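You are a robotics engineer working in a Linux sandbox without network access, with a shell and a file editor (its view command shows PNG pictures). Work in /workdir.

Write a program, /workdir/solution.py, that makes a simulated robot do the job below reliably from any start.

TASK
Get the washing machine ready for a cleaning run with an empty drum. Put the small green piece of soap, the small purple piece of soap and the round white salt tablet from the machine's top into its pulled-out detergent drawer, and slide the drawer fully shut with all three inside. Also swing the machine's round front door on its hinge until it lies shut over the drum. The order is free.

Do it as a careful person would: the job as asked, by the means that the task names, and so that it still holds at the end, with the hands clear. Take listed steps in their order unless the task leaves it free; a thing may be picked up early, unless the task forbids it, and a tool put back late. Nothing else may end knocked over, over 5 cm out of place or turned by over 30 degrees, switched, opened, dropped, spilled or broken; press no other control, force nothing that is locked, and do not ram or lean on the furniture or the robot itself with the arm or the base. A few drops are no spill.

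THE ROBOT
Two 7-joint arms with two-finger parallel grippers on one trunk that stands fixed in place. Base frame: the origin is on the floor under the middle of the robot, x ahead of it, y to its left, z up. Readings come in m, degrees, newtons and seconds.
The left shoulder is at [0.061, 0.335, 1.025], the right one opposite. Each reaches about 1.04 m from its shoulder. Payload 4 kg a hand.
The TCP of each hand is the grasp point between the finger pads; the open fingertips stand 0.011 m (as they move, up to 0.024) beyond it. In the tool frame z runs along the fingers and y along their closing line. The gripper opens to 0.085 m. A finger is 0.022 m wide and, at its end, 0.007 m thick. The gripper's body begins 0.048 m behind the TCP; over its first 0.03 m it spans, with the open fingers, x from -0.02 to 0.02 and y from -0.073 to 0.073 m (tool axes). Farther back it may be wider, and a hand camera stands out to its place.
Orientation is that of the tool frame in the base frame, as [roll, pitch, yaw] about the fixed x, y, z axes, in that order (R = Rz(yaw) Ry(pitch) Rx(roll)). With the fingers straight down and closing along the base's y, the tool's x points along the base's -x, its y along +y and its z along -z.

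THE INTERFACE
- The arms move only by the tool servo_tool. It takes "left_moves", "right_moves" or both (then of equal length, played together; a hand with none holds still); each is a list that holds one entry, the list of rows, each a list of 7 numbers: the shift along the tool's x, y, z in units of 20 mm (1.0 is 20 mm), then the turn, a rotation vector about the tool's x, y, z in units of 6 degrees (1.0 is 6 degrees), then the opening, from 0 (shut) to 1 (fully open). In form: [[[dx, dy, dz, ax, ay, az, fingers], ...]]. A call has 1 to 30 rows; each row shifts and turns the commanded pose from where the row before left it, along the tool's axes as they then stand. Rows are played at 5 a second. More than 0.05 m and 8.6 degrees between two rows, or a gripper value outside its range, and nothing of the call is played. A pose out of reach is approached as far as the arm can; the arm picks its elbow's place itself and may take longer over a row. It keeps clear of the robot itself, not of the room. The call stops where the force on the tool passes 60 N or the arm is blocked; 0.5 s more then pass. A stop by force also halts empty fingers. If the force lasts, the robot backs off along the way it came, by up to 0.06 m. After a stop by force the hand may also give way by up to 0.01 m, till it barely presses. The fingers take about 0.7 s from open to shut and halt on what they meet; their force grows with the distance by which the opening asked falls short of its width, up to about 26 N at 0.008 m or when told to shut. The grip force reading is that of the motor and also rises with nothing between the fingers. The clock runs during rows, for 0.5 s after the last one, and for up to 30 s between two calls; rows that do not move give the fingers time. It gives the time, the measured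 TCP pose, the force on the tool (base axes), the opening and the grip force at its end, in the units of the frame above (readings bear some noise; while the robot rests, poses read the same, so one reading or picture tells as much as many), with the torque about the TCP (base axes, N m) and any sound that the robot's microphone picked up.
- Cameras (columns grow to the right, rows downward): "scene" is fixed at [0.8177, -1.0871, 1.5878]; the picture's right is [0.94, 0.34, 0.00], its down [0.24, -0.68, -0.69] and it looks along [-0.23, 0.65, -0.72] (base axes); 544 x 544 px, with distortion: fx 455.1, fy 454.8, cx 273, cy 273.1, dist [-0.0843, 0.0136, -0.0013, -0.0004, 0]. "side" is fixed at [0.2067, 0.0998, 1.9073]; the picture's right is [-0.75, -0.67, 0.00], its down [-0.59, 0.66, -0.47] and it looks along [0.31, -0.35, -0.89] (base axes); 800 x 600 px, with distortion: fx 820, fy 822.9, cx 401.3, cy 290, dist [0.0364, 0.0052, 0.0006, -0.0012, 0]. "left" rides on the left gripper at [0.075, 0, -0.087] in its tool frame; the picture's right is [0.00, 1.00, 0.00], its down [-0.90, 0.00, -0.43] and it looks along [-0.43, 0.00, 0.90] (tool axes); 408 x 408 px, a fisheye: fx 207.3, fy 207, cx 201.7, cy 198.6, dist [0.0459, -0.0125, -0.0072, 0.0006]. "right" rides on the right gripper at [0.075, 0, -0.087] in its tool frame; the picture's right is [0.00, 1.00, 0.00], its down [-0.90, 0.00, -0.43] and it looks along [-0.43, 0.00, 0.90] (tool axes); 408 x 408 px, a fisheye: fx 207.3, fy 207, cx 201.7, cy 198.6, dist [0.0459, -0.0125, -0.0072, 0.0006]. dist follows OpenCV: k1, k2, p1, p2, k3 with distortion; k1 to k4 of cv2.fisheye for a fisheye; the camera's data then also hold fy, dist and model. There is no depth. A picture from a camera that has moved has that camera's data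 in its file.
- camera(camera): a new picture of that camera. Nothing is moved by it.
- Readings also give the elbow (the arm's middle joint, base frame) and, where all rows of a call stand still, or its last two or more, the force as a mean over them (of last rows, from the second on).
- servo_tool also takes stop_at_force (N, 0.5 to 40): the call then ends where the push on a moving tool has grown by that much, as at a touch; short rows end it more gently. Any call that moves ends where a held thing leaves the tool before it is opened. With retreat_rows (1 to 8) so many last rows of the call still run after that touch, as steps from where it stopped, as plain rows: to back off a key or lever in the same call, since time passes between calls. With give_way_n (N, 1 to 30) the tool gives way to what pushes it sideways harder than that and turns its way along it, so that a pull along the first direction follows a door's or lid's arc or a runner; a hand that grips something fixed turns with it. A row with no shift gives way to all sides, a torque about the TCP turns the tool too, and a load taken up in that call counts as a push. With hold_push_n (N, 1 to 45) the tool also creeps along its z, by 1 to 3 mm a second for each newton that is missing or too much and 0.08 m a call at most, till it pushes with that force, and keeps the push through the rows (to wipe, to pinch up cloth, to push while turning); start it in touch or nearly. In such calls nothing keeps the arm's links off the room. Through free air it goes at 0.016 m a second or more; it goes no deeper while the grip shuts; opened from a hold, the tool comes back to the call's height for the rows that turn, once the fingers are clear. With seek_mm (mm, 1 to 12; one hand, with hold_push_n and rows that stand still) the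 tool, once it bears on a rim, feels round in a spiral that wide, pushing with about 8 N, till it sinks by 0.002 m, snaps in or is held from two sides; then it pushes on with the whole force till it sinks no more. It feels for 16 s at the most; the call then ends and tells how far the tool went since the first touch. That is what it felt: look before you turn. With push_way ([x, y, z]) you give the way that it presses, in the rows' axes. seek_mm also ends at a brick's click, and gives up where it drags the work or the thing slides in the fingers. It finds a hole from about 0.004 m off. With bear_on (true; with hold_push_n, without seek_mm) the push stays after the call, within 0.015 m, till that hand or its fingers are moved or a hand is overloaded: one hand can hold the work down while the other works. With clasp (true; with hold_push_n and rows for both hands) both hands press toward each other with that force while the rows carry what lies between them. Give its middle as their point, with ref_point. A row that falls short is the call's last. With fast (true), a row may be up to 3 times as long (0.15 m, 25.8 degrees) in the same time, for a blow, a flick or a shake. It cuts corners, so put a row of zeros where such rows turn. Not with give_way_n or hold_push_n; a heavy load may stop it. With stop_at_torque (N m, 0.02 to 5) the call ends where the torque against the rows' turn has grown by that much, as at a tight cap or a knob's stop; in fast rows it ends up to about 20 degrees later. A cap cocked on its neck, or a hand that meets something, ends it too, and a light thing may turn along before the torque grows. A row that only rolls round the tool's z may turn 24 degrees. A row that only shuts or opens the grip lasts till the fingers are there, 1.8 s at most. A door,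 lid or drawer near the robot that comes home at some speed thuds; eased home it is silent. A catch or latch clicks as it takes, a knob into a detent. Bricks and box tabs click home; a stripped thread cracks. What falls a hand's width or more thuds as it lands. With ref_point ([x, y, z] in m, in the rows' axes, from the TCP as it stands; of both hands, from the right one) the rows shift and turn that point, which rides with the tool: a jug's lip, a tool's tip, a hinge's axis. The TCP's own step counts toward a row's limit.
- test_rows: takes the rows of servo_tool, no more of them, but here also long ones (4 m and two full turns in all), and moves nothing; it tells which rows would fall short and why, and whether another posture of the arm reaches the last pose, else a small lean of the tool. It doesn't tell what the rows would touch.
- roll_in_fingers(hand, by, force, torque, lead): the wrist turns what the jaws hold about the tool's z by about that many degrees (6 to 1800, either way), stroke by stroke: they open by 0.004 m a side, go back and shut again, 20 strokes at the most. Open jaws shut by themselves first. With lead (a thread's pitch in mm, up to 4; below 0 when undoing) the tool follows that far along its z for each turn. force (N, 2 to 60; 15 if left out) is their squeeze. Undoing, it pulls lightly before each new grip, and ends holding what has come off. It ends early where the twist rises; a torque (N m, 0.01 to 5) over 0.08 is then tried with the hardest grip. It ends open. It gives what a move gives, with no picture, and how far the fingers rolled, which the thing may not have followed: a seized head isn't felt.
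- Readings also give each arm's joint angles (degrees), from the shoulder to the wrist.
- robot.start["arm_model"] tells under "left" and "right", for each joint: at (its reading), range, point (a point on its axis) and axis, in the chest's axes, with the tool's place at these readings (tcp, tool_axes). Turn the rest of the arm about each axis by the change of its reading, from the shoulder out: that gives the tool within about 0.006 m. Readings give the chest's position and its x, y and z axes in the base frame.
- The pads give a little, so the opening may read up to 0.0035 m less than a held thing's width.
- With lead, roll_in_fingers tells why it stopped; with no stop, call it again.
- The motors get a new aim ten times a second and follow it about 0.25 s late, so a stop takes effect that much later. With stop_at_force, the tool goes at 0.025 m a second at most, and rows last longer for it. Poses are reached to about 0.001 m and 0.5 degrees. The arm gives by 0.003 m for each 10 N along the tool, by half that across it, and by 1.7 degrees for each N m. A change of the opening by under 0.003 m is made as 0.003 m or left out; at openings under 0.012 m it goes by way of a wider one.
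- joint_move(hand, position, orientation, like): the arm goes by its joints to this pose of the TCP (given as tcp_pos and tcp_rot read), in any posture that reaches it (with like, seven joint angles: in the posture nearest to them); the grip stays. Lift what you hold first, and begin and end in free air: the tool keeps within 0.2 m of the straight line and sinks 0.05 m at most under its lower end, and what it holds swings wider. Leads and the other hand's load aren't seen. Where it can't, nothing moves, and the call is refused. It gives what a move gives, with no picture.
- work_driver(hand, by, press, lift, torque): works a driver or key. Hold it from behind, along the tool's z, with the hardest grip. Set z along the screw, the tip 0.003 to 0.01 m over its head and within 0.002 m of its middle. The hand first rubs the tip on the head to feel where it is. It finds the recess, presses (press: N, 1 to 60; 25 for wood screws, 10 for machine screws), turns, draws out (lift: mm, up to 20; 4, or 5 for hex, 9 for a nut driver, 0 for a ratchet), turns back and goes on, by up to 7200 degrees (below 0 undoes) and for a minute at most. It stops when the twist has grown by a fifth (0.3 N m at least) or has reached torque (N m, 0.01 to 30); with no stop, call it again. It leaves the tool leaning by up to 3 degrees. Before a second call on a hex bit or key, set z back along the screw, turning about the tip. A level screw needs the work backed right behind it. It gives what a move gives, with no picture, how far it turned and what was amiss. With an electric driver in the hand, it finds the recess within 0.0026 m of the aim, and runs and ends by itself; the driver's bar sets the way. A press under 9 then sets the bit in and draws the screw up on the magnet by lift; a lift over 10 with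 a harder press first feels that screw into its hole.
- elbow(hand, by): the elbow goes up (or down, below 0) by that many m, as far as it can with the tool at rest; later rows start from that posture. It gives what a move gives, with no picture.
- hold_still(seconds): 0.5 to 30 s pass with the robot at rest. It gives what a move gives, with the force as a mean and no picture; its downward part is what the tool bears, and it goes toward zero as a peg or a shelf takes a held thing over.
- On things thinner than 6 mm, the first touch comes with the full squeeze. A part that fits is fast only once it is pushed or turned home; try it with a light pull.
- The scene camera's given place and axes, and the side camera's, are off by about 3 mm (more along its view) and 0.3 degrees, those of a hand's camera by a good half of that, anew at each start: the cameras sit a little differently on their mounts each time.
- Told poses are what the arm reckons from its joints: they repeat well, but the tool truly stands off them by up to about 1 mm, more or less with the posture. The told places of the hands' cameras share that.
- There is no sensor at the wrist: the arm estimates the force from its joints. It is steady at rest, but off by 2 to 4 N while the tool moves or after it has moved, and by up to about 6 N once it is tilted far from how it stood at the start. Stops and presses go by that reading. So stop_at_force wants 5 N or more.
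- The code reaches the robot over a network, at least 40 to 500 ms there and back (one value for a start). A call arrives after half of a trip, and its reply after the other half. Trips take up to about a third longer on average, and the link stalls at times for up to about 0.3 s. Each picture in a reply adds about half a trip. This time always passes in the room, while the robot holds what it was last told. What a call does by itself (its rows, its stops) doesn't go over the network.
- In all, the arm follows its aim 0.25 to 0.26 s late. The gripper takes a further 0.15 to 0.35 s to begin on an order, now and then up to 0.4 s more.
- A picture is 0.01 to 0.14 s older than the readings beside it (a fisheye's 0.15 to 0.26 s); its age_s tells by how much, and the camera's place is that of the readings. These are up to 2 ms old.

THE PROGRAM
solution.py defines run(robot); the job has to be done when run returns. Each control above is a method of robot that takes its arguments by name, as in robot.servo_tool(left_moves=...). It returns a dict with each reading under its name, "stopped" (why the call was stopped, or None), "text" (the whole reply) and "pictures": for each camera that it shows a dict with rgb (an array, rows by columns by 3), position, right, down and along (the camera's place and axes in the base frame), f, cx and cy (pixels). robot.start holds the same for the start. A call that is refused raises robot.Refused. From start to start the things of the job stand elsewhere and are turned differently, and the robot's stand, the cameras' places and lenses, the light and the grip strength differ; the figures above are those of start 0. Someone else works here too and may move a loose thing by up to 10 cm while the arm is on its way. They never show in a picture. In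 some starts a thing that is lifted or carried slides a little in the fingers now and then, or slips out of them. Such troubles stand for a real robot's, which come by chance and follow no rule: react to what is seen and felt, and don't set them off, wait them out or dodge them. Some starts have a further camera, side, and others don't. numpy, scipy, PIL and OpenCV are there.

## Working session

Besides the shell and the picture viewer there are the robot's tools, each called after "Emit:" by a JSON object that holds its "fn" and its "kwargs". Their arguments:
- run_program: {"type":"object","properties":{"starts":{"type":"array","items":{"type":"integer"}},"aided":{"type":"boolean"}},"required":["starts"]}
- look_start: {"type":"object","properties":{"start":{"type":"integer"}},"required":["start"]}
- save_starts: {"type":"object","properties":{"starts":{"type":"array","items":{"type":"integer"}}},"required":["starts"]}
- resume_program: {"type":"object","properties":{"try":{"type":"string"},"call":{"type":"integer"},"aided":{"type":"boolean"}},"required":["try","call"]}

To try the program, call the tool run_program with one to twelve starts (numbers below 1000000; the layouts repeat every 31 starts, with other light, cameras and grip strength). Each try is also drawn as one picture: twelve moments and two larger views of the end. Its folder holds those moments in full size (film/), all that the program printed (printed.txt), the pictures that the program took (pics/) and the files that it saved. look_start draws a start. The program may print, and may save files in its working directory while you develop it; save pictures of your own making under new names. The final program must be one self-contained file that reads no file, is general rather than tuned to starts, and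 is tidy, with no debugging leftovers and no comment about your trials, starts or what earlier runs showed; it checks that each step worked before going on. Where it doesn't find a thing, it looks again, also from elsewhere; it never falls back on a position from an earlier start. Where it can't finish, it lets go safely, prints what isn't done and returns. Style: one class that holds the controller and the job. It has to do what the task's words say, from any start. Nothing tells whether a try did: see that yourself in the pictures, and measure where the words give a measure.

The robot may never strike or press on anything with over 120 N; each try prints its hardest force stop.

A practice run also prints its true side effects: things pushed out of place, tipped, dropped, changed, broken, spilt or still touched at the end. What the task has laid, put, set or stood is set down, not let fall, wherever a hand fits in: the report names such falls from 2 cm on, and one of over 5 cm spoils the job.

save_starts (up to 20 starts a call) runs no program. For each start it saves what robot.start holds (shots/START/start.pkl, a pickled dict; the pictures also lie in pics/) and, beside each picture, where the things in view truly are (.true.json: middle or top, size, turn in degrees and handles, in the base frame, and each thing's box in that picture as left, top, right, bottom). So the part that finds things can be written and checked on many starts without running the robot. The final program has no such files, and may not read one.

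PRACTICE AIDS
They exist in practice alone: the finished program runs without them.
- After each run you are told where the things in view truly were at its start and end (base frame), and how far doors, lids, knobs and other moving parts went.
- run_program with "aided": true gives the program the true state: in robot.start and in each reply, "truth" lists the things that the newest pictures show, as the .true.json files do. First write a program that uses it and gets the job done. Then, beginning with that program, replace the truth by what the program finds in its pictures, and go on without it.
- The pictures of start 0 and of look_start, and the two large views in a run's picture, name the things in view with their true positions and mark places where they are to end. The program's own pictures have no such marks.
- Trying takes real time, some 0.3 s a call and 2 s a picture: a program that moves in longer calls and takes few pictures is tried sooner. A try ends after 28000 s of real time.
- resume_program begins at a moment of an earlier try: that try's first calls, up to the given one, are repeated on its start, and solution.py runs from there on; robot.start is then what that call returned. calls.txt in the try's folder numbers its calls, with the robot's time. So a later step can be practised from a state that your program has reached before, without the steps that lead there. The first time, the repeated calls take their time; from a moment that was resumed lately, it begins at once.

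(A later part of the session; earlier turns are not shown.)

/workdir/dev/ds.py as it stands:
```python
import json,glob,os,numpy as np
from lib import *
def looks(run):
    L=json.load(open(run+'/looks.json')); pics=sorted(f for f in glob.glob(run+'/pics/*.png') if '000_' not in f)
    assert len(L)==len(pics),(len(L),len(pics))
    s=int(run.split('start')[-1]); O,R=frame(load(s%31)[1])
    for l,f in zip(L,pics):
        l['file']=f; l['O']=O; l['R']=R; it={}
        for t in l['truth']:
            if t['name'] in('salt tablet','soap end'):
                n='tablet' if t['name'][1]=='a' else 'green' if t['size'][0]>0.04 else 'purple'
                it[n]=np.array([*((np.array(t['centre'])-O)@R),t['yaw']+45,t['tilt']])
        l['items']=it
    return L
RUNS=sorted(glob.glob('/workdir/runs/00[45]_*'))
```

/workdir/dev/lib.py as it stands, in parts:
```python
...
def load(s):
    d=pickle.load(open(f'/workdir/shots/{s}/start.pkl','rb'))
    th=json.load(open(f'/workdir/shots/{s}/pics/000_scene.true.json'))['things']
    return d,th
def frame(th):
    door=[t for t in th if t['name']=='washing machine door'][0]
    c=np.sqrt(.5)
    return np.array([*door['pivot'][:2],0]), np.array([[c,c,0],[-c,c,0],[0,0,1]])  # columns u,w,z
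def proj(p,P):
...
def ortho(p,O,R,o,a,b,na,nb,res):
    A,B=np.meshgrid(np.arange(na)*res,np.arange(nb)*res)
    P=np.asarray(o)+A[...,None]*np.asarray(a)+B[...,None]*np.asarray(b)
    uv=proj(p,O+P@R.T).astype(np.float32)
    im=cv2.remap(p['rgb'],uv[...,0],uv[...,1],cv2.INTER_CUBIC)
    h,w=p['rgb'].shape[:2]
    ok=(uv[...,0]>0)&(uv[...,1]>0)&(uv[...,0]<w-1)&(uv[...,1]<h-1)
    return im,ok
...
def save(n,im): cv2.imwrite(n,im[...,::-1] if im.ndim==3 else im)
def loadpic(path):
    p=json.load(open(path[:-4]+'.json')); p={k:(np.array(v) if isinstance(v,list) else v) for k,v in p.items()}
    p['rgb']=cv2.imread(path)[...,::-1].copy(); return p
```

View /workdir/dev/m.png

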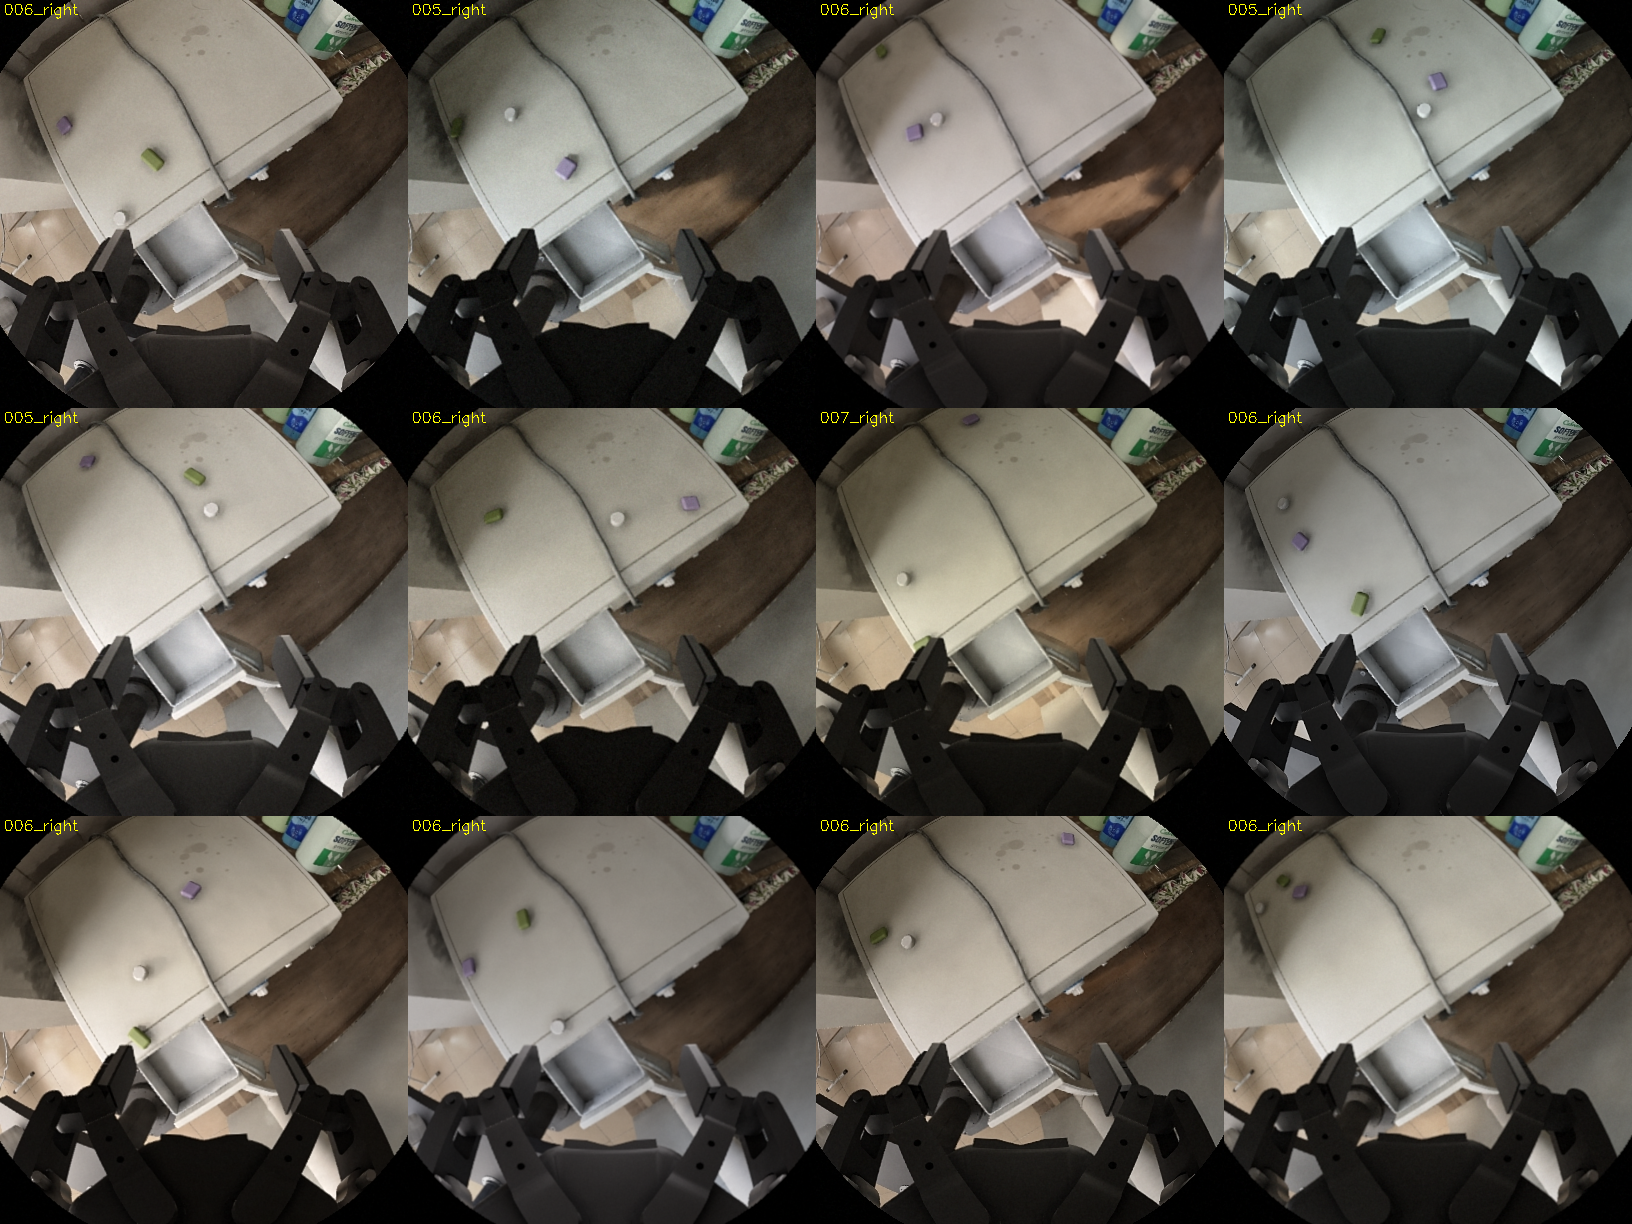

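View /workdir/dev/m2.png

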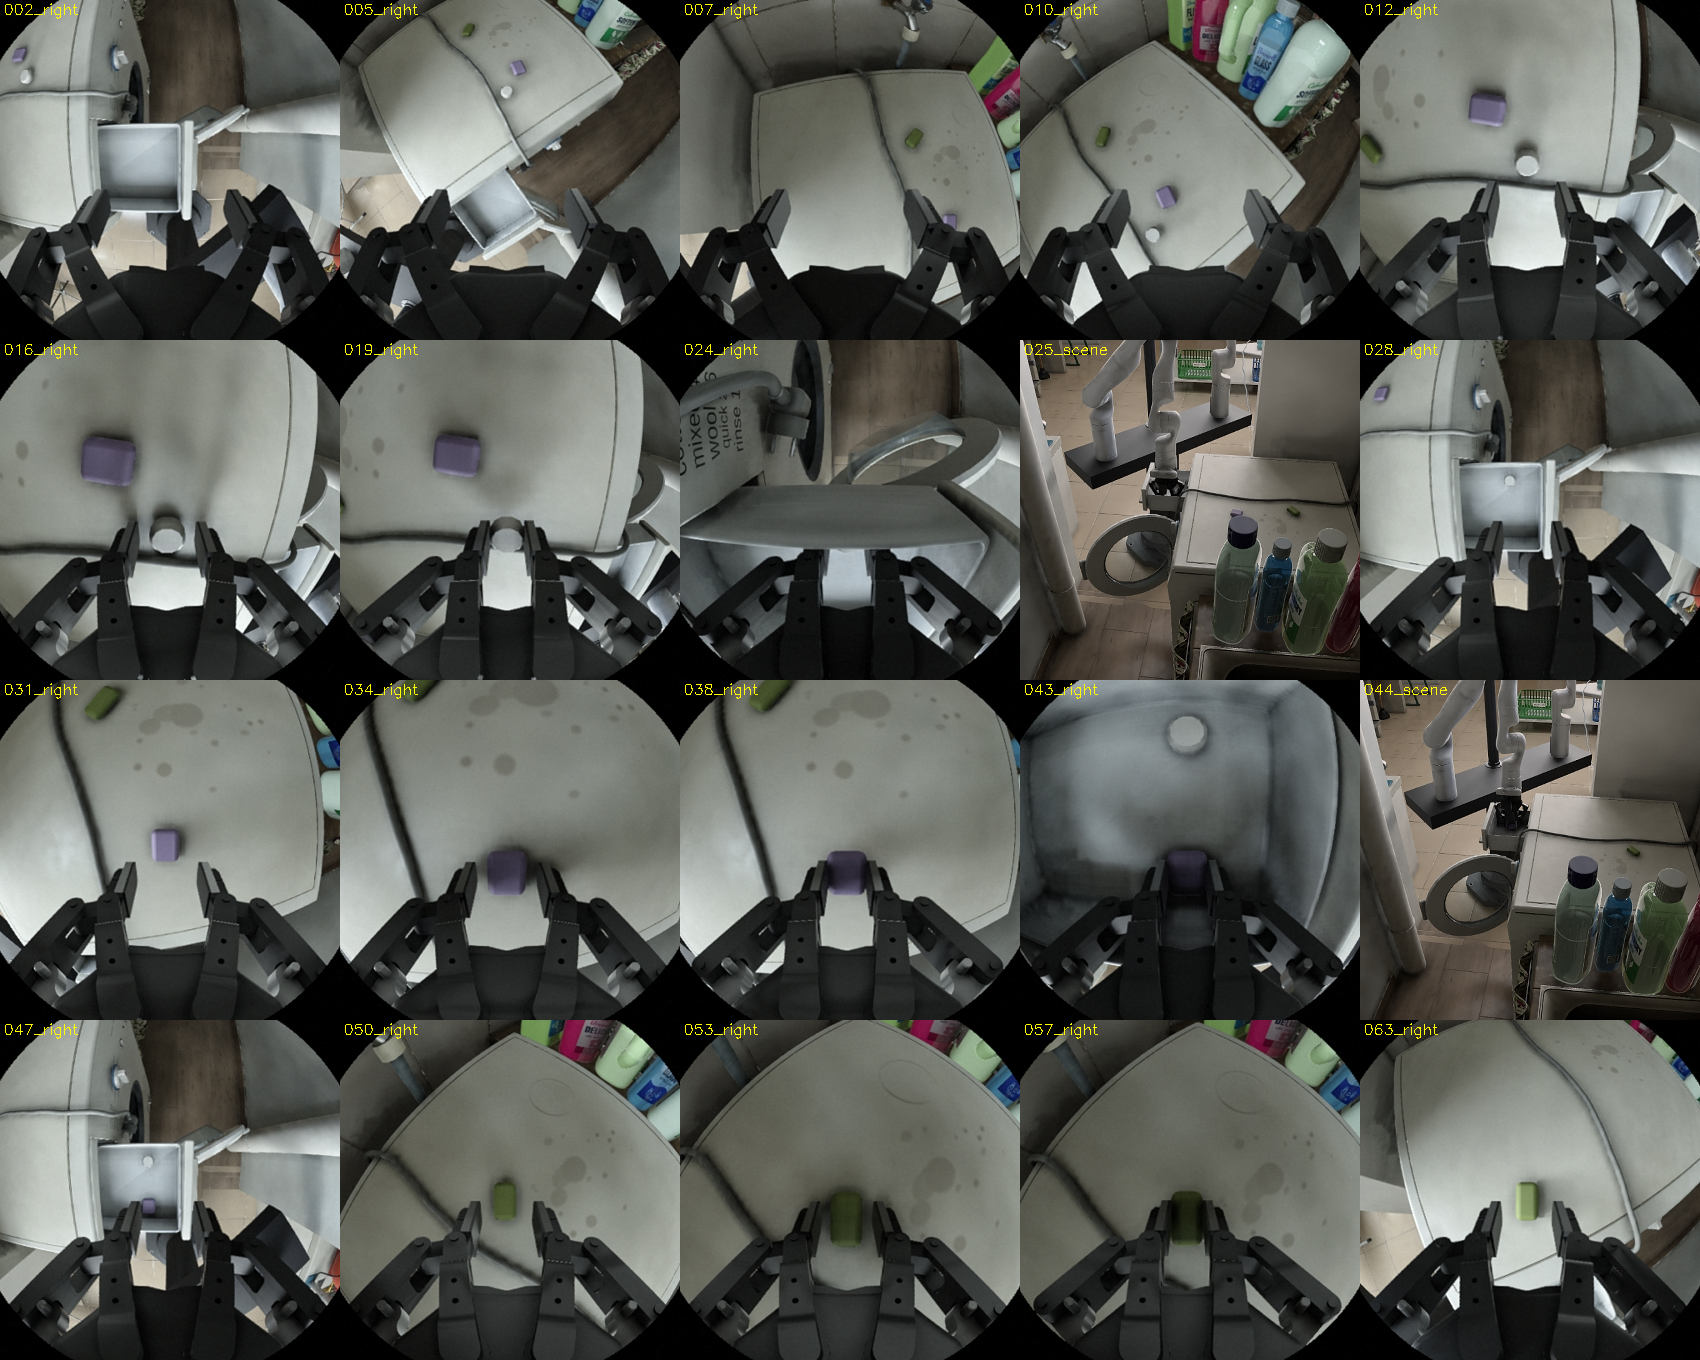

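```bash
cd /workdir/dev; cat > g1.py <<'E'
from ds import *
from scipy.ndimage import gaussian_filter1d as g1
np.set_printoptions(suppress=True,precision=4,linewidth=200)
res=0.0005
def prof(p,O,R,o,a,b,n):  # a across, b along
    im,ok=ortho(p,O,R,o,a,b,60,n,res); g=np.log(im.astype(float).mean(2)+5)
    if not ok.all(): return np.nan
    m=np.median(g,0); r=g1(m,3,order=2); k=np.argmax(r[8:-8])+8
    return (k+ (r[k-1]-r[k+1])/2/(r[k-1]+r[k+1]-2*r[k]))*res
for r in RUNS:
    out=[]
    for l in looks(r):
        p=None
        if l['tag'] in('survey1','survey2','survey3'): p=loadpic(l['file']); O,R=l['O'],l['R']
        if l['tag']=='survey1':
            out+=[0.043+prof(p,O,R,[0.0,0.043,.85],[0,1,0],[1,0,0],300),0.043+prof(p,O,R,[0.25,0.043,.85],[0,1,0],[1,0,0],400),-0.073+prof(p,O,R,[-0.073,0.12,.85],[1,0,0],[0,1,0],300)]
        if l['tag']=='survey2':
            out+=[-0.073+prof(p,O,R,[-0.073,0.3,.85],[1,0,0],[0,1,0],400),0.53+prof(p,O,R,[-0.04,0.53,.85],[0,1,0],[1,0,0],400)]
        if l['tag']=='survey3':
            out+=[0.487+prof(p,O,R,[0.487,0.1,.85],[1,0,0],[0,1,0],600),0.53+prof(p,O,R,[0.25,0.53,.85],[0,1,0],[1,0,0],400)]
    print(r[-12:],np.array(out))
E
python g1.py
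python - <<'E'
import sys; sys.path.insert(0,'/workdir/dev')
from lib import *
ims=[]
for s in (1,2,3,9):
    d,th=load(s); O,R=frame(th); row=[]
    for c in ('scene','side','right'):
        if c in d['pictures']: im,ok=ortho(d['pictures'][c],O,R,[-0.15,0.65,.85],[1,0,0],[0,-1,0],400,400,0.002)
        else: im=np.zeros((400,400,3),np.uint8)
        row.append(im)
    ims.append(np.vstack(row))
save('/workdir/dev/m.png',np.hstack(ims))
E
```

```text
s/004_start2 [ 0.0593  0.0583 -0.0567 -0.0563  0.547   0.5013  0.5482]
s/005_start1 [ 0.0624  0.0613 -0.0558 -0.0575  0.5504  0.5037  0.5509]
/005_start11 [ 0.0613  0.0617 -0.0581 -0.0595  0.5471  0.4981  0.5455]
/005_start12 [ 0.0637  0.0651 -0.0602 -0.0607  0.5515  0.4981  0.5529]
/005_start13 [ 0.0632  0.0629 -0.0566 -0.0575  0.5531  0.5045  0.5546]
/005_start14 [ 0.0645  0.0646 -0.0558 -0.0586  0.5523  0.5022  0.5518]
/005_start19 [ 0.0608  0.0598 -0.0587 -0.0588  0.5493  0.5005  0.5512]
/005_start27 [ 0.0648  0.0659 -0.0592 -0.0596  0.5542  0.4977  0.5528]
/005_start28 [ 0.0609  0.0617 -0.0572 -0.057   0.5481  0.4991  0.5472]
/005_start29 [ 0.0604  0.0598 -0.0607 -0.0599  0.5481  0.4981  0.5489]
s/005_start4 [ 0.0635  0.0622 -0.0566 -0.0581  0.5545  0.5033  0.5537]
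s/005_start6 [ 0.061   0.0615 -0.0566 -0.0584  0.5513  0.5009  0.5504]
s/005_start8 [ 0.064   0.0649 -0.0594 -0.0591  0.5512  0.499   0.5505]
```

View /workdir/dev/m.png

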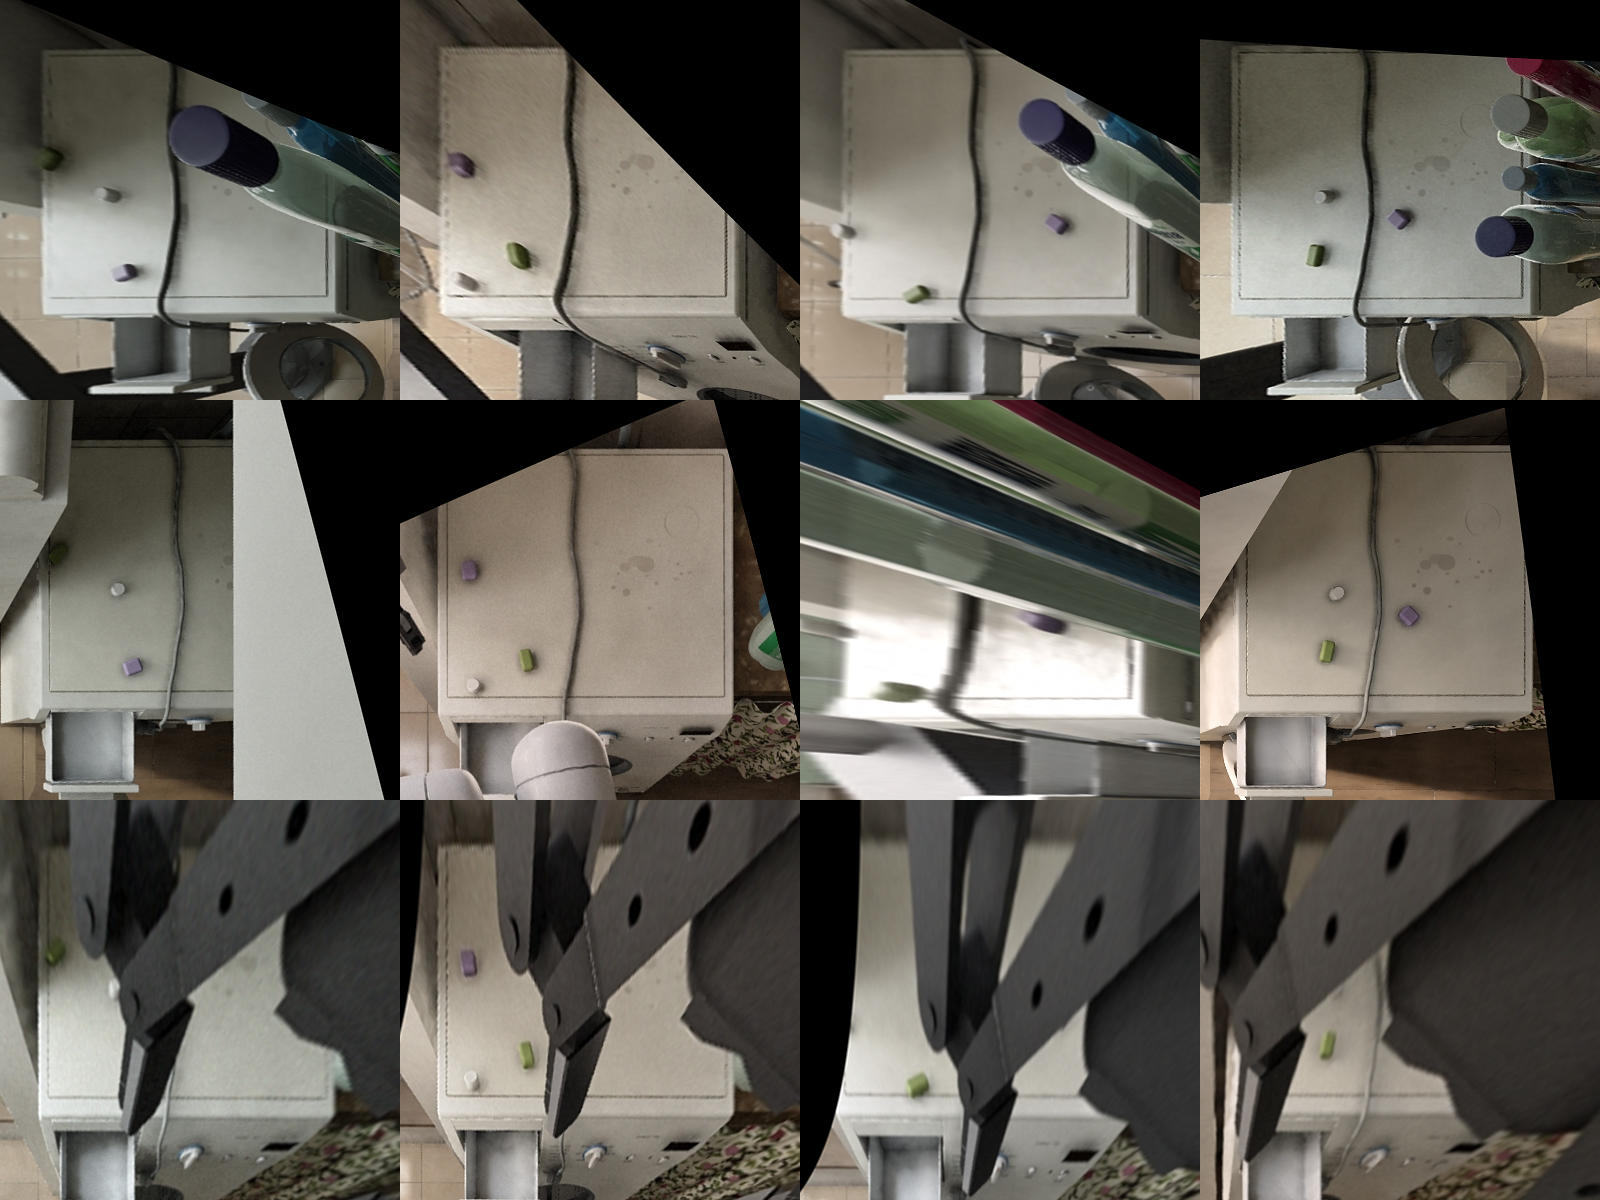

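```bash
cd /workdir/dev; cat > g2.py <<'E'
from ds import *
import time
from scipy import ndimage as ni
np.set_printoptions(suppress=True,precision=4,linewidth=200)
G=np.array([[-0.058,0.062],[0.501,0.551]])
def axes(y):
    c,s=np.cos(np.radians(y)),np.sin(np.radians(y)); return np.array([[c,-s,0],[s,c,0],[0,0,1]])
def fit(pics,O,yaws,reach,res,sig):
    best=[]
    n=int(round(reach/res)); size=np.round((G[1]-G[0])/res).astype(int); pad=n+8
    for y in yaws:
        R=axes(y); tot=0
        for p in pics:
            im,ok=ortho(p,O,R,[*(G[0]-pad*res),.85],[1,0,0],[0,1,0],size[0]+2*pad+1,size[1]+2*pad+1,res)
            g=np.log(im.astype(np.float32).mean(2)+10); ok=ni.minimum_filter(ok,9)
            s=sig/res
            ru=np.tanh(ni.gaussian_filter(g,(s,0.01/res),order=(2,0))*s*s/0.015)*ok
            rw=np.tanh(ni.gaussian_filter(g,(0.01/res,s),order=(0,2))*s*s/0.015)*ok
            cu=np.cumsum(ru,1); cw=np.cumsum(rw,0)
            U=cu[:,size[0]:]-cu[:,:-size[0]]; W=cw[size[1]:]-cw[:-size[1]]
            tot=tot+U[:-size[1]]+U[size[1]:]+W[:,:-size[0]]+W[:,size[0]:]
        tot=tot*res
        j,i=np.unravel_index(tot.argmax(),tot.shape)
        t2=tot.copy(); t2[max(0,j-5):j+6,max(0,i-5):i+6]=0
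        best.append((tot.max(),t2.max(),y,O+R@[(i-pad)*res,(j-pad)*res,0]))
    return max(best,key=lambda b:b[0]),best
if __name__=='__main__':
  for s in range(40):
    d,th=load(s); O,R=frame(th); t=time.time()
    pics=[d['pictures'][c] for c in('scene','side','right') if c in d['pictures']]
    b,al=fit(pics,np.array([0.5,-0.22,0]),np.arange(-57,-32,2.),0.18,0.003,0.003)
    riv=max([b[1]]+[a[0] for a in al if np.linalg.norm(a[3]-b[3])>0.04])
    print(s,round(b[0],2),round(riv,2),b[2],(b[3]-O)@R,round(time.time()-t,1))
E
python g2.py
```

```text
0 1.86 1.8 -45.0 [ 0.0011 -0.0063  0.    ] 0.9
1 1.77 1.53 -45.0 [0.0033 0.0065 0.    ] 0.9
2 3.14 3.06 -45.0 [-0.0005 -0.0453  0.    ] 1.0
3 1.51 1.41 -45.0 [ 0.0056 -0.0468  0.    ] 0.9
4 2.75 2.74 -45.0 [-0.0035  0.0012  0.    ] 0.9
5 2.83 2.05 -45.0 [0.0026 0.0012 0.    ] 0.8
6 1.57 1.52 -45.0 [-0.0147  0.0095  0.    ] 0.6
7 3.3 3.12 -45.0 [ 0.0026 -0.0048  0.    ] 0.9
8 3.11 2.54 -45.0 [-0.0012 -0.0056  0.    ] 1.2
9 0.92 0.81 -47.0 [-0.0527 -0.175   0.    ] 1.1
10 3.68 2.97 -45.0 [ 0.0018 -0.0026  0.    ] 1.0
11 2.31 1.91 -45.0 [-0.0012 -0.0446  0.    ] 0.8
12 2.97 2.15 -45.0 [0.0048 0.0004 0.    ] 1.0
13 2.09 1.99 -45.0 [ 0.0033 -0.0055  0.    ] 1.0
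14 1.4 1.23 -45.0 [ 0.0251 -0.0033  0.    ] 1.3
15 2.73 2.31 -45.0 [ 0.0003 -0.0011  0.    ] 0.9
16 1.3 1.03 -45.0 [-0.0155 -0.0528  0.    ] 0.9
17 1.23 1.05 -47.0 [ 0.0144 -0.2097  0.    ] 0.9
18 1.8 1.7 -45.0 [-0.0035 -0.0018  0.    ] 0.9
19 3.52 2.99 -45.0 [0.0018 0.0004 0.    ] 0.9
20 1.93 1.82 -45.0 [-0.1707 -0.0055  0.    ] 0.9
21 2.84 2.52 -45.0 [0.0018 0.0184 0.    ] 0.9
22 2.23 1.95 -45.0 [-0.0222 -0.0026  0.    ] 1.0
23 1.71 1.54 -45.0 [-0.0005 -0.0033  0.    ] 0.9
24 1.89 1.71 -45.0 [-0.0005 -0.0063  0.    ] 0.9
25 3.54 2.96 -45.0 [ 0.0003 -0.0011  0.    ] 1.0
26 3.04 2.61 -45.0 [ 0.0003 -0.0055  0.    ] 0.9
27 2.03 1.97 -45.0 [-0.0237 -0.004   0.    ] 0.9
28 2.06 1.68 -45.0 [-0.0005 -0.0048  0.    ] 1.0
29 2.36 2.17 -45.0 [-0.0012 -0.0446  0.    ] 1.0
30 2.53 2.32 -45.0 [ 0.0033 -0.0041  0.    ] 1.0
31 2.34 2.13 -45.0 [-0.0289 -0.0033  0.    ] 1.0
32 1.52 1.34 -45.0 [-0.0237 -0.0475  0.    ] 1.0
33 2.45 1.72 -45.0 [-0.0005 -0.0033  0.    ] 0.9
34 1.35 1.33 -45.0 [ 0.0003 -0.0475  0.    ] 1.0
35 2.13 1.63 -45.0 [-0.0005 -0.0438  0.    ] 0.9
36 1.65 1.45 -45.0 [ 0.0033 -0.0475  0.    ] 0.9
37 2.99 2.54 -45.0 [0.0003 0.0155 0.    ] 0.9
38 1.82 1.74 -45.0 [-0.0027 -0.0505  0.    ] 1.0
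39 3.86 3.12 -45.0 [-0.0005 -0.0033  0.    ] 1.1
```

```bash
cd /workdir/dev; cat > g2.py <<'E'
from ds import *
import time,sys
from scipy import ndimage as ni
np.set_printoptions(suppress=True,precision=4,linewidth=200)
G=np.array([[-0.058,0.062],[0.501,0.551]])
def axes(y):
    c,s=np.cos(np.radians(y)),np.sin(np.radians(y)); return np.array([[c,-s,0],[s,c,0],[0,0,1]])
def valley(g,ax,k,res):
    sig=[0.012/res]*2; sig[ax]=0.5
    g=ni.gaussian_filter(g,sig); a,b=np.roll(g,k,ax),np.roll(g,-k,ax)
    v=np.minimum(a,b)-g-0.5*abs(a-b)
    return np.clip(v/0.05,0,1)
def fit(pics,O,yaws,reach,res,tol):
    best=[]
    n=int(round(reach/res)); size=np.round((G[1]-G[0])/res).astype(int); pad=n+8
    for y in yaws:
        R=axes(y); tot=0
        for p in pics:
            im,ok=ortho(p,O,R,[*(G[0]-pad*res),.85],[1,0,0],[0,1,0],size[0]+2*pad+1,size[1]+2*pad+1,res)
            g=np.log(im.astype(np.float32).mean(2)+10); ok=ni.minimum_filter(ok,9)
            k=int(round(0.009/res))
            ru=valley(g,0,k,res)*ok; rw=valley(g,1,k,res)*ok
            cu=np.cumsum(ru,1); cw=np.cumsum(rw,0)
            U=cu[:,size[0]:]-cu[:,:-size[0]]; W=cw[size[1]:]-cw[:-size[1]]
            U=ni.maximum_filter1d(U,3,0); W=ni.maximum_filter1d(W,3,1)
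            tot=tot+np.array([U[:-size[1]],U[size[1]:],W[:,:-size[0]],W[:,size[0]:]])
        tot=np.sqrt(tot*res).sum(0)
        j,i=np.unravel_index(tot.argmax(),tot.shape)
        t2=tot.copy(); t2[max(0,j-5):j+6,max(0,i-5):i+6]=0
        best.append((tot.max(),t2.max(),y,O+R@[(i-pad)*res,(j-pad)*res,0]))
    return max(best,key=lambda b:b[0]),best
if __name__=='__main__':
  def rep(s,pics,O,R):
    t=time.time()
    b,al=fit(pics,np.array([0.5,-0.22,0]),np.arange(-57,-32,2.),0.18,0.003,0.003)
    riv=max([b[1]]+[a[0] for a in al if np.linalg.norm(a[3]-b[3])>0.04])
    print(s,round(b[0],2),round(riv,2),b[2],(b[3]-O)@R,round(time.time()-t,1))
  for s in range(40):
    d,th=load(s); O,R=frame(th)
    rep(s,[d['pictures'][c] for c in('scene','side','right') if c in d['pictures']],O,R)
  for r in RUNS:
    l=[l for l in looks(r) if l['tag']=='survey1'][0]
    rep(r[-8:],[loadpic(l['file'])],l['O'],l['R'])
E
python g2.py
```

```text
0 3.56 2.52 -45.0 [ 0.0041 -0.0093  0.    ] 0.9
1 2.92 2.71 -45.0 [ 0.0033 -0.0085  0.    ] 1.0
2 3.6 2.57 -45.0 [-0.0005 -0.0063  0.    ] 0.9
3 2.58 1.97 -45.0 [ 0.0056 -0.0108  0.    ] 0.9
4 3.51 2.69 -45.0 [-0.0005  0.0012  0.    ] 0.9
5 2.88 2.13 -45.0 [ 0.0026 -0.0048  0.    ] 0.9
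6 2.87 2.21 -45.0 [ 0.0093 -0.0085  0.    ] 0.6
7 4.02 2.78 -45.0 [-0.0004 -0.0048  0.    ] 1.0
8 3.92 2.79 -45.0 [-0.0042 -0.0086  0.    ] 1.0
9 3.04 2.44 -45.0 [-0.0087 -0.0055  0.    ] 1.1
10 4.0 2.74 -45.0 [-0.0012 -0.0056  0.    ] 1.0
11 3.6 3.0 -45.0 [-0.0012 -0.0026  0.    ] 1.0
12 4.08 2.58 -45.0 [ 0.0048 -0.0026  0.    ] 0.9
13 3.97 2.89 -45.0 [-0.0027 -0.0055  0.    ] 1.2
14 3.77 2.75 -45.0 [-0.0019 -0.0063  0.    ] 1.1
15 3.49 2.46 -45.0 [ 0.0003 -0.0041  0.    ] 1.0
16 2.81 2.11 -45.0 [ 0.0085 -0.0048  0.    ] 0.9
17 3.41 2.63 -45.0 [ 0.0026 -0.0018  0.    ] 1.0
18 3.66 3.16 -45.0 [-0.0035 -0.0048  0.    ] 1.0
19 4.16 2.96 -45.0 [-0.0012 -0.0026  0.    ] 1.1
20 3.71 2.53 -45.0 [ 0.0003 -0.0025  0.    ] 1.0
21 4.07 2.76 -45.0 [ 0.0018 -0.0026  0.    ] 1.0
22 3.82 2.75 -45.0 [ 0.0018 -0.0026  0.    ] 0.9
23 3.51 2.45 -45.0 [-0.0005 -0.0033  0.    ] 1.1
24 3.26 2.32 -45.0 [-0.0035 -0.0063  0.    ] 1.0
25 4.0 3.1 -45.0 [ 0.0033 -0.0011  0.    ] 1.0
26 3.65 2.64 -45.0 [-0.0027 -0.0055  0.    ] 1.0
27 3.76 2.75 -45.0 [ 0.0003 -0.007   0.    ] 1.1
28 2.84 2.1 -45.0 [-0.0005 -0.0078  0.    ] 1.1
29 3.36 2.38 -45.0 [-0.0012 -0.0056  0.    ] 1.0
30 3.46 2.22 -45.0 [ 0.0003 -0.0041  0.    ] 1.0
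31 3.92 2.66 -45.0 [-0.0019 -0.0033  0.    ] 1.1
32 3.52 2.43 -45.0 [-0.0027 -0.0025  0.    ] 1.2
33 2.87 2.23 -45.0 [-0.0035 -0.0063  0.    ] 1.1
34 3.26 2.23 -45.0 [ 0.0003 -0.0055  0.    ] 1.0
35 3.69 2.59 -45.0 [-0.0005 -0.0018  0.    ] 1.0
36 3.2 2.31 -45.0 [ 0.0033 -0.0025  0.    ] 1.0
37 4.02 2.89 -45.0 [ 0.0003 -0.0025  0.    ] 1.0
38 3.43 2.33 -45.0 [-0.0027 -0.0085  0.    ] 1.0
39 3.97 2.93 -45.0 [-0.0005 -0.0033  0.    ] 1.0
4_start2 2.49 1.64 -45.0 [-0.0005 -0.0033  0.    ] 0.3
5_start1 2.39 1.65 -45.0 [0.0033 0.0035 0.    ] 0.3
_start11 2.1 1.64 -45.0 [-0.0042 -0.0026  0.    ] 0.4
_start12 2.18 1.61 -45.0 [-0.0042  0.0004  0.    ] 0.4
_start13 2.41 1.68 -45.0 [0.0003 0.0035 0.    ] 0.4
_start14 2.18 1.58 -45.0 [-0.0019 -0.0003  0.    ] 0.4
_start19 2.35 1.61 -45.0 [-0.0012 -0.0026  0.    ] 0.4
_start27 2.47 1.69 -45.0 [-0.0057  0.002   0.    ] 0.4
_start28 2.36 1.65 -45.0 [-0.0035 -0.0048  0.    ] 0.3
_start29 1.9 1.48 -45.0 [-0.0072 -0.0026  0.    ] 0.3
5_start4 2.45 1.7 -45.0 [0.0025 0.0012 0.    ] 0.3
5_start6 2.02 1.64 -45.0 [-0.0027 -0.0025  0.    ] 0.3
5_start8 1.98 1.57 -45.0 [-0.0012  0.0034  0.    ] 0.4
```

```bash
cd /workdir/dev; cat > g3.py <<'E'
from ds import *
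def seg(a,b,n=20): return np.linspace(a,b,n)
def drawer(e):
    w=0.002-e
    return [seg([-0.052,w,.806],[0.135,w,.806]),seg([-0.052,w+.016,.806],[0.135,w+.016,.806]),seg([-0.052,w,.806],[-0.052,w+.016,.806]),seg([0.135,w,.806],[0.135,w+.016,.806]),
      seg([-0.045,w+.02,.782],[-0.045,0.02,.782]),seg([0.129,w+.02,.782],[0.129,0.02,.782]),seg([-0.041,w+.022,.72],[0.125,w+.022,.72]),seg([-0.041,w+.022,.72],[-0.041,0.02,.72]),seg([0.125,w+.022,.72],[0.125,0.02,.72])]
def door(a):
    a=np.radians(a); d=np.array([np.cos(a),-np.sin(a),0]); n=np.array([-np.sin(a),-np.cos(a),0]); t=np.linspace(0,2*np.pi,90)[:,None]
    return [0.222*d+[0,0,.44]+off*n+r*(np.cos(t)*d+np.sin(t)*[0,0,1]) for r,off in((0.215,0.02),(0.135,0.02),(0.215,-0.01))]
def draw(l,cur,k=2):
    p=loadpic(l['file']); im=cv2.resize(p['rgb'],None,fx=816/p['rgb'].shape[0],fy=816/p['rgb'].shape[0],interpolation=cv2.INTER_CUBIC); k=816/p['rgb'].shape[0]
    for c in cur:
        for x,y in (proj(p,l['O']+c@l['R'].T)+0.5)*k-0.5:
            if 0<x<815 and 0<y<815: im[int(y):int(y)+2,int(x):int(x)+2]=(255,0,0)
    return im
if __name__=='__main__':
    L=looks(RUNS[0]); f=lambda t,c='right':[l for l in L if l['tag']==t and l['cam']==c][0]
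    ims=[draw(f('drawer'),drawer(.15)+door(60)),draw(f('shut drawer'),drawer(0)+door(60)),draw(f('door'),drawer(0)+door(60)),draw(f('door shut'),drawer(0)+door(0))]
    save('m.png',np.vstack([np.hstack(ims[:2]),np.hstack(ims[2:])]))
E
python g3.py
```

```text
(no output)
```

View /workdir/dev/m.png

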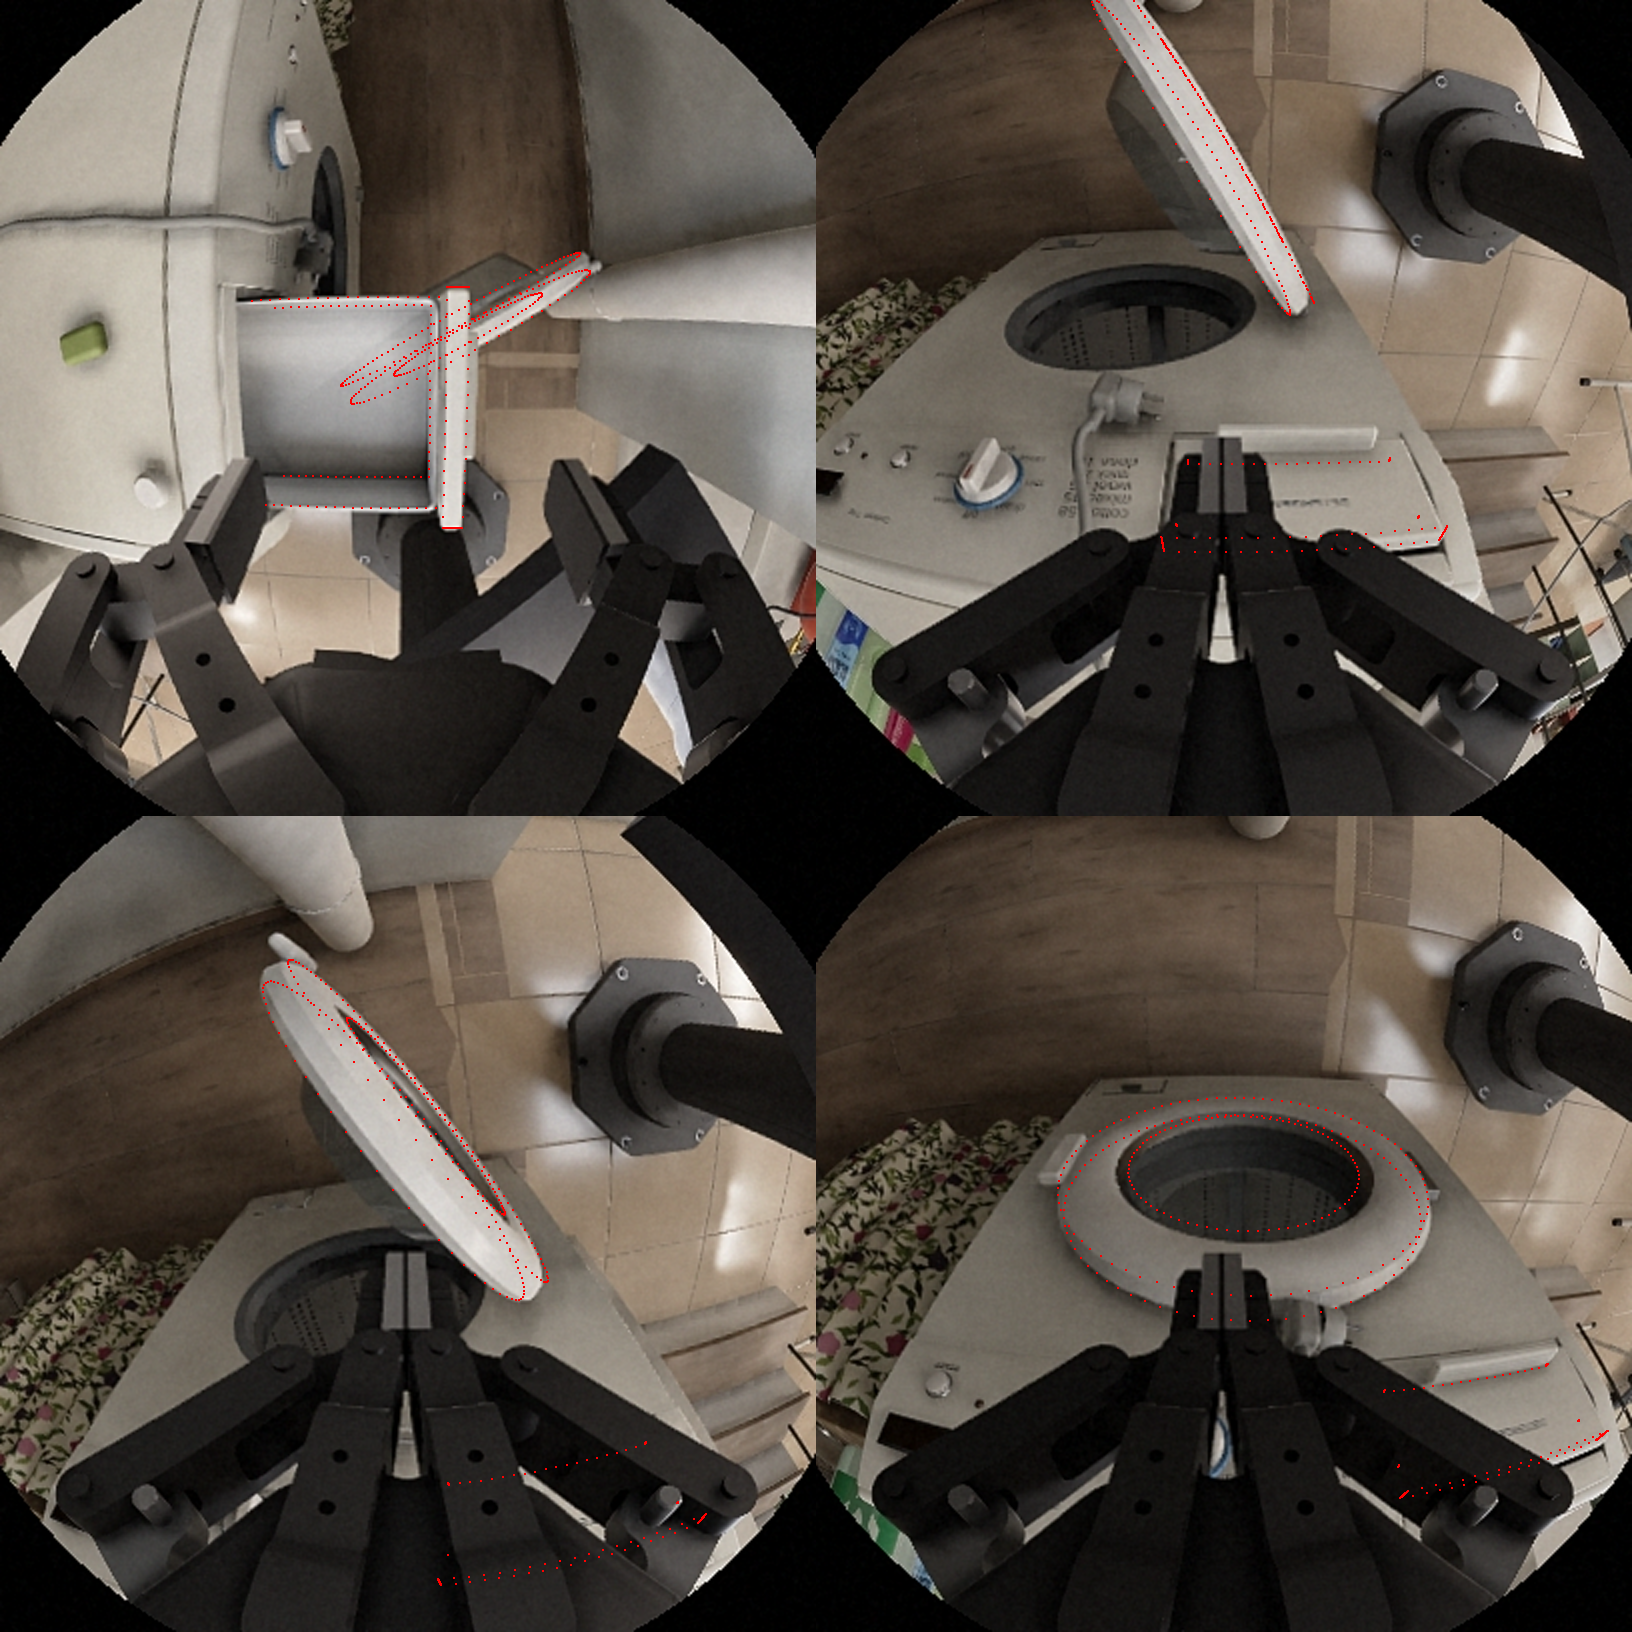

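```bash
cd /workdir/dev; cat > g4.py <<'E'
from ds import *
H={'green':0.014,'purple':0.013,'tablet':0.016}
import sys
name=sys.argv[1]
rows=[]
for r in RUNS:
    row=[]
    for l in looks(r):
        if l['cam']!='right' or name not in l['items']: continue
        if l['tag'] in('survey1','survey2','survey3','hover '+name,'down '+name,'held '+name,'drawer','set '+name,'staged '+name):
            c=l['items'][name]; p=loadpic(l['file'])
            im,ok=ortho(p,l['O'],l['R'],[c[0]-0.04,c[1]+0.04,c[2]+H[name]/2],[1,0,0],[0,-1,0],120,120,0.08/120)
            if ok[60,60]:
                cv2.putText(im,l['tag'].split()[0],(0,10),0,0.35,(255,255,0),1); row.append(im)
    row=(row+[np.zeros((120,120,3),np.uint8)]*14)[:14]; rows.append(np.hstack(row))
save('m.png',np.vstack(rows))
E
python g4.py tablet
```

```text
(no output)
```

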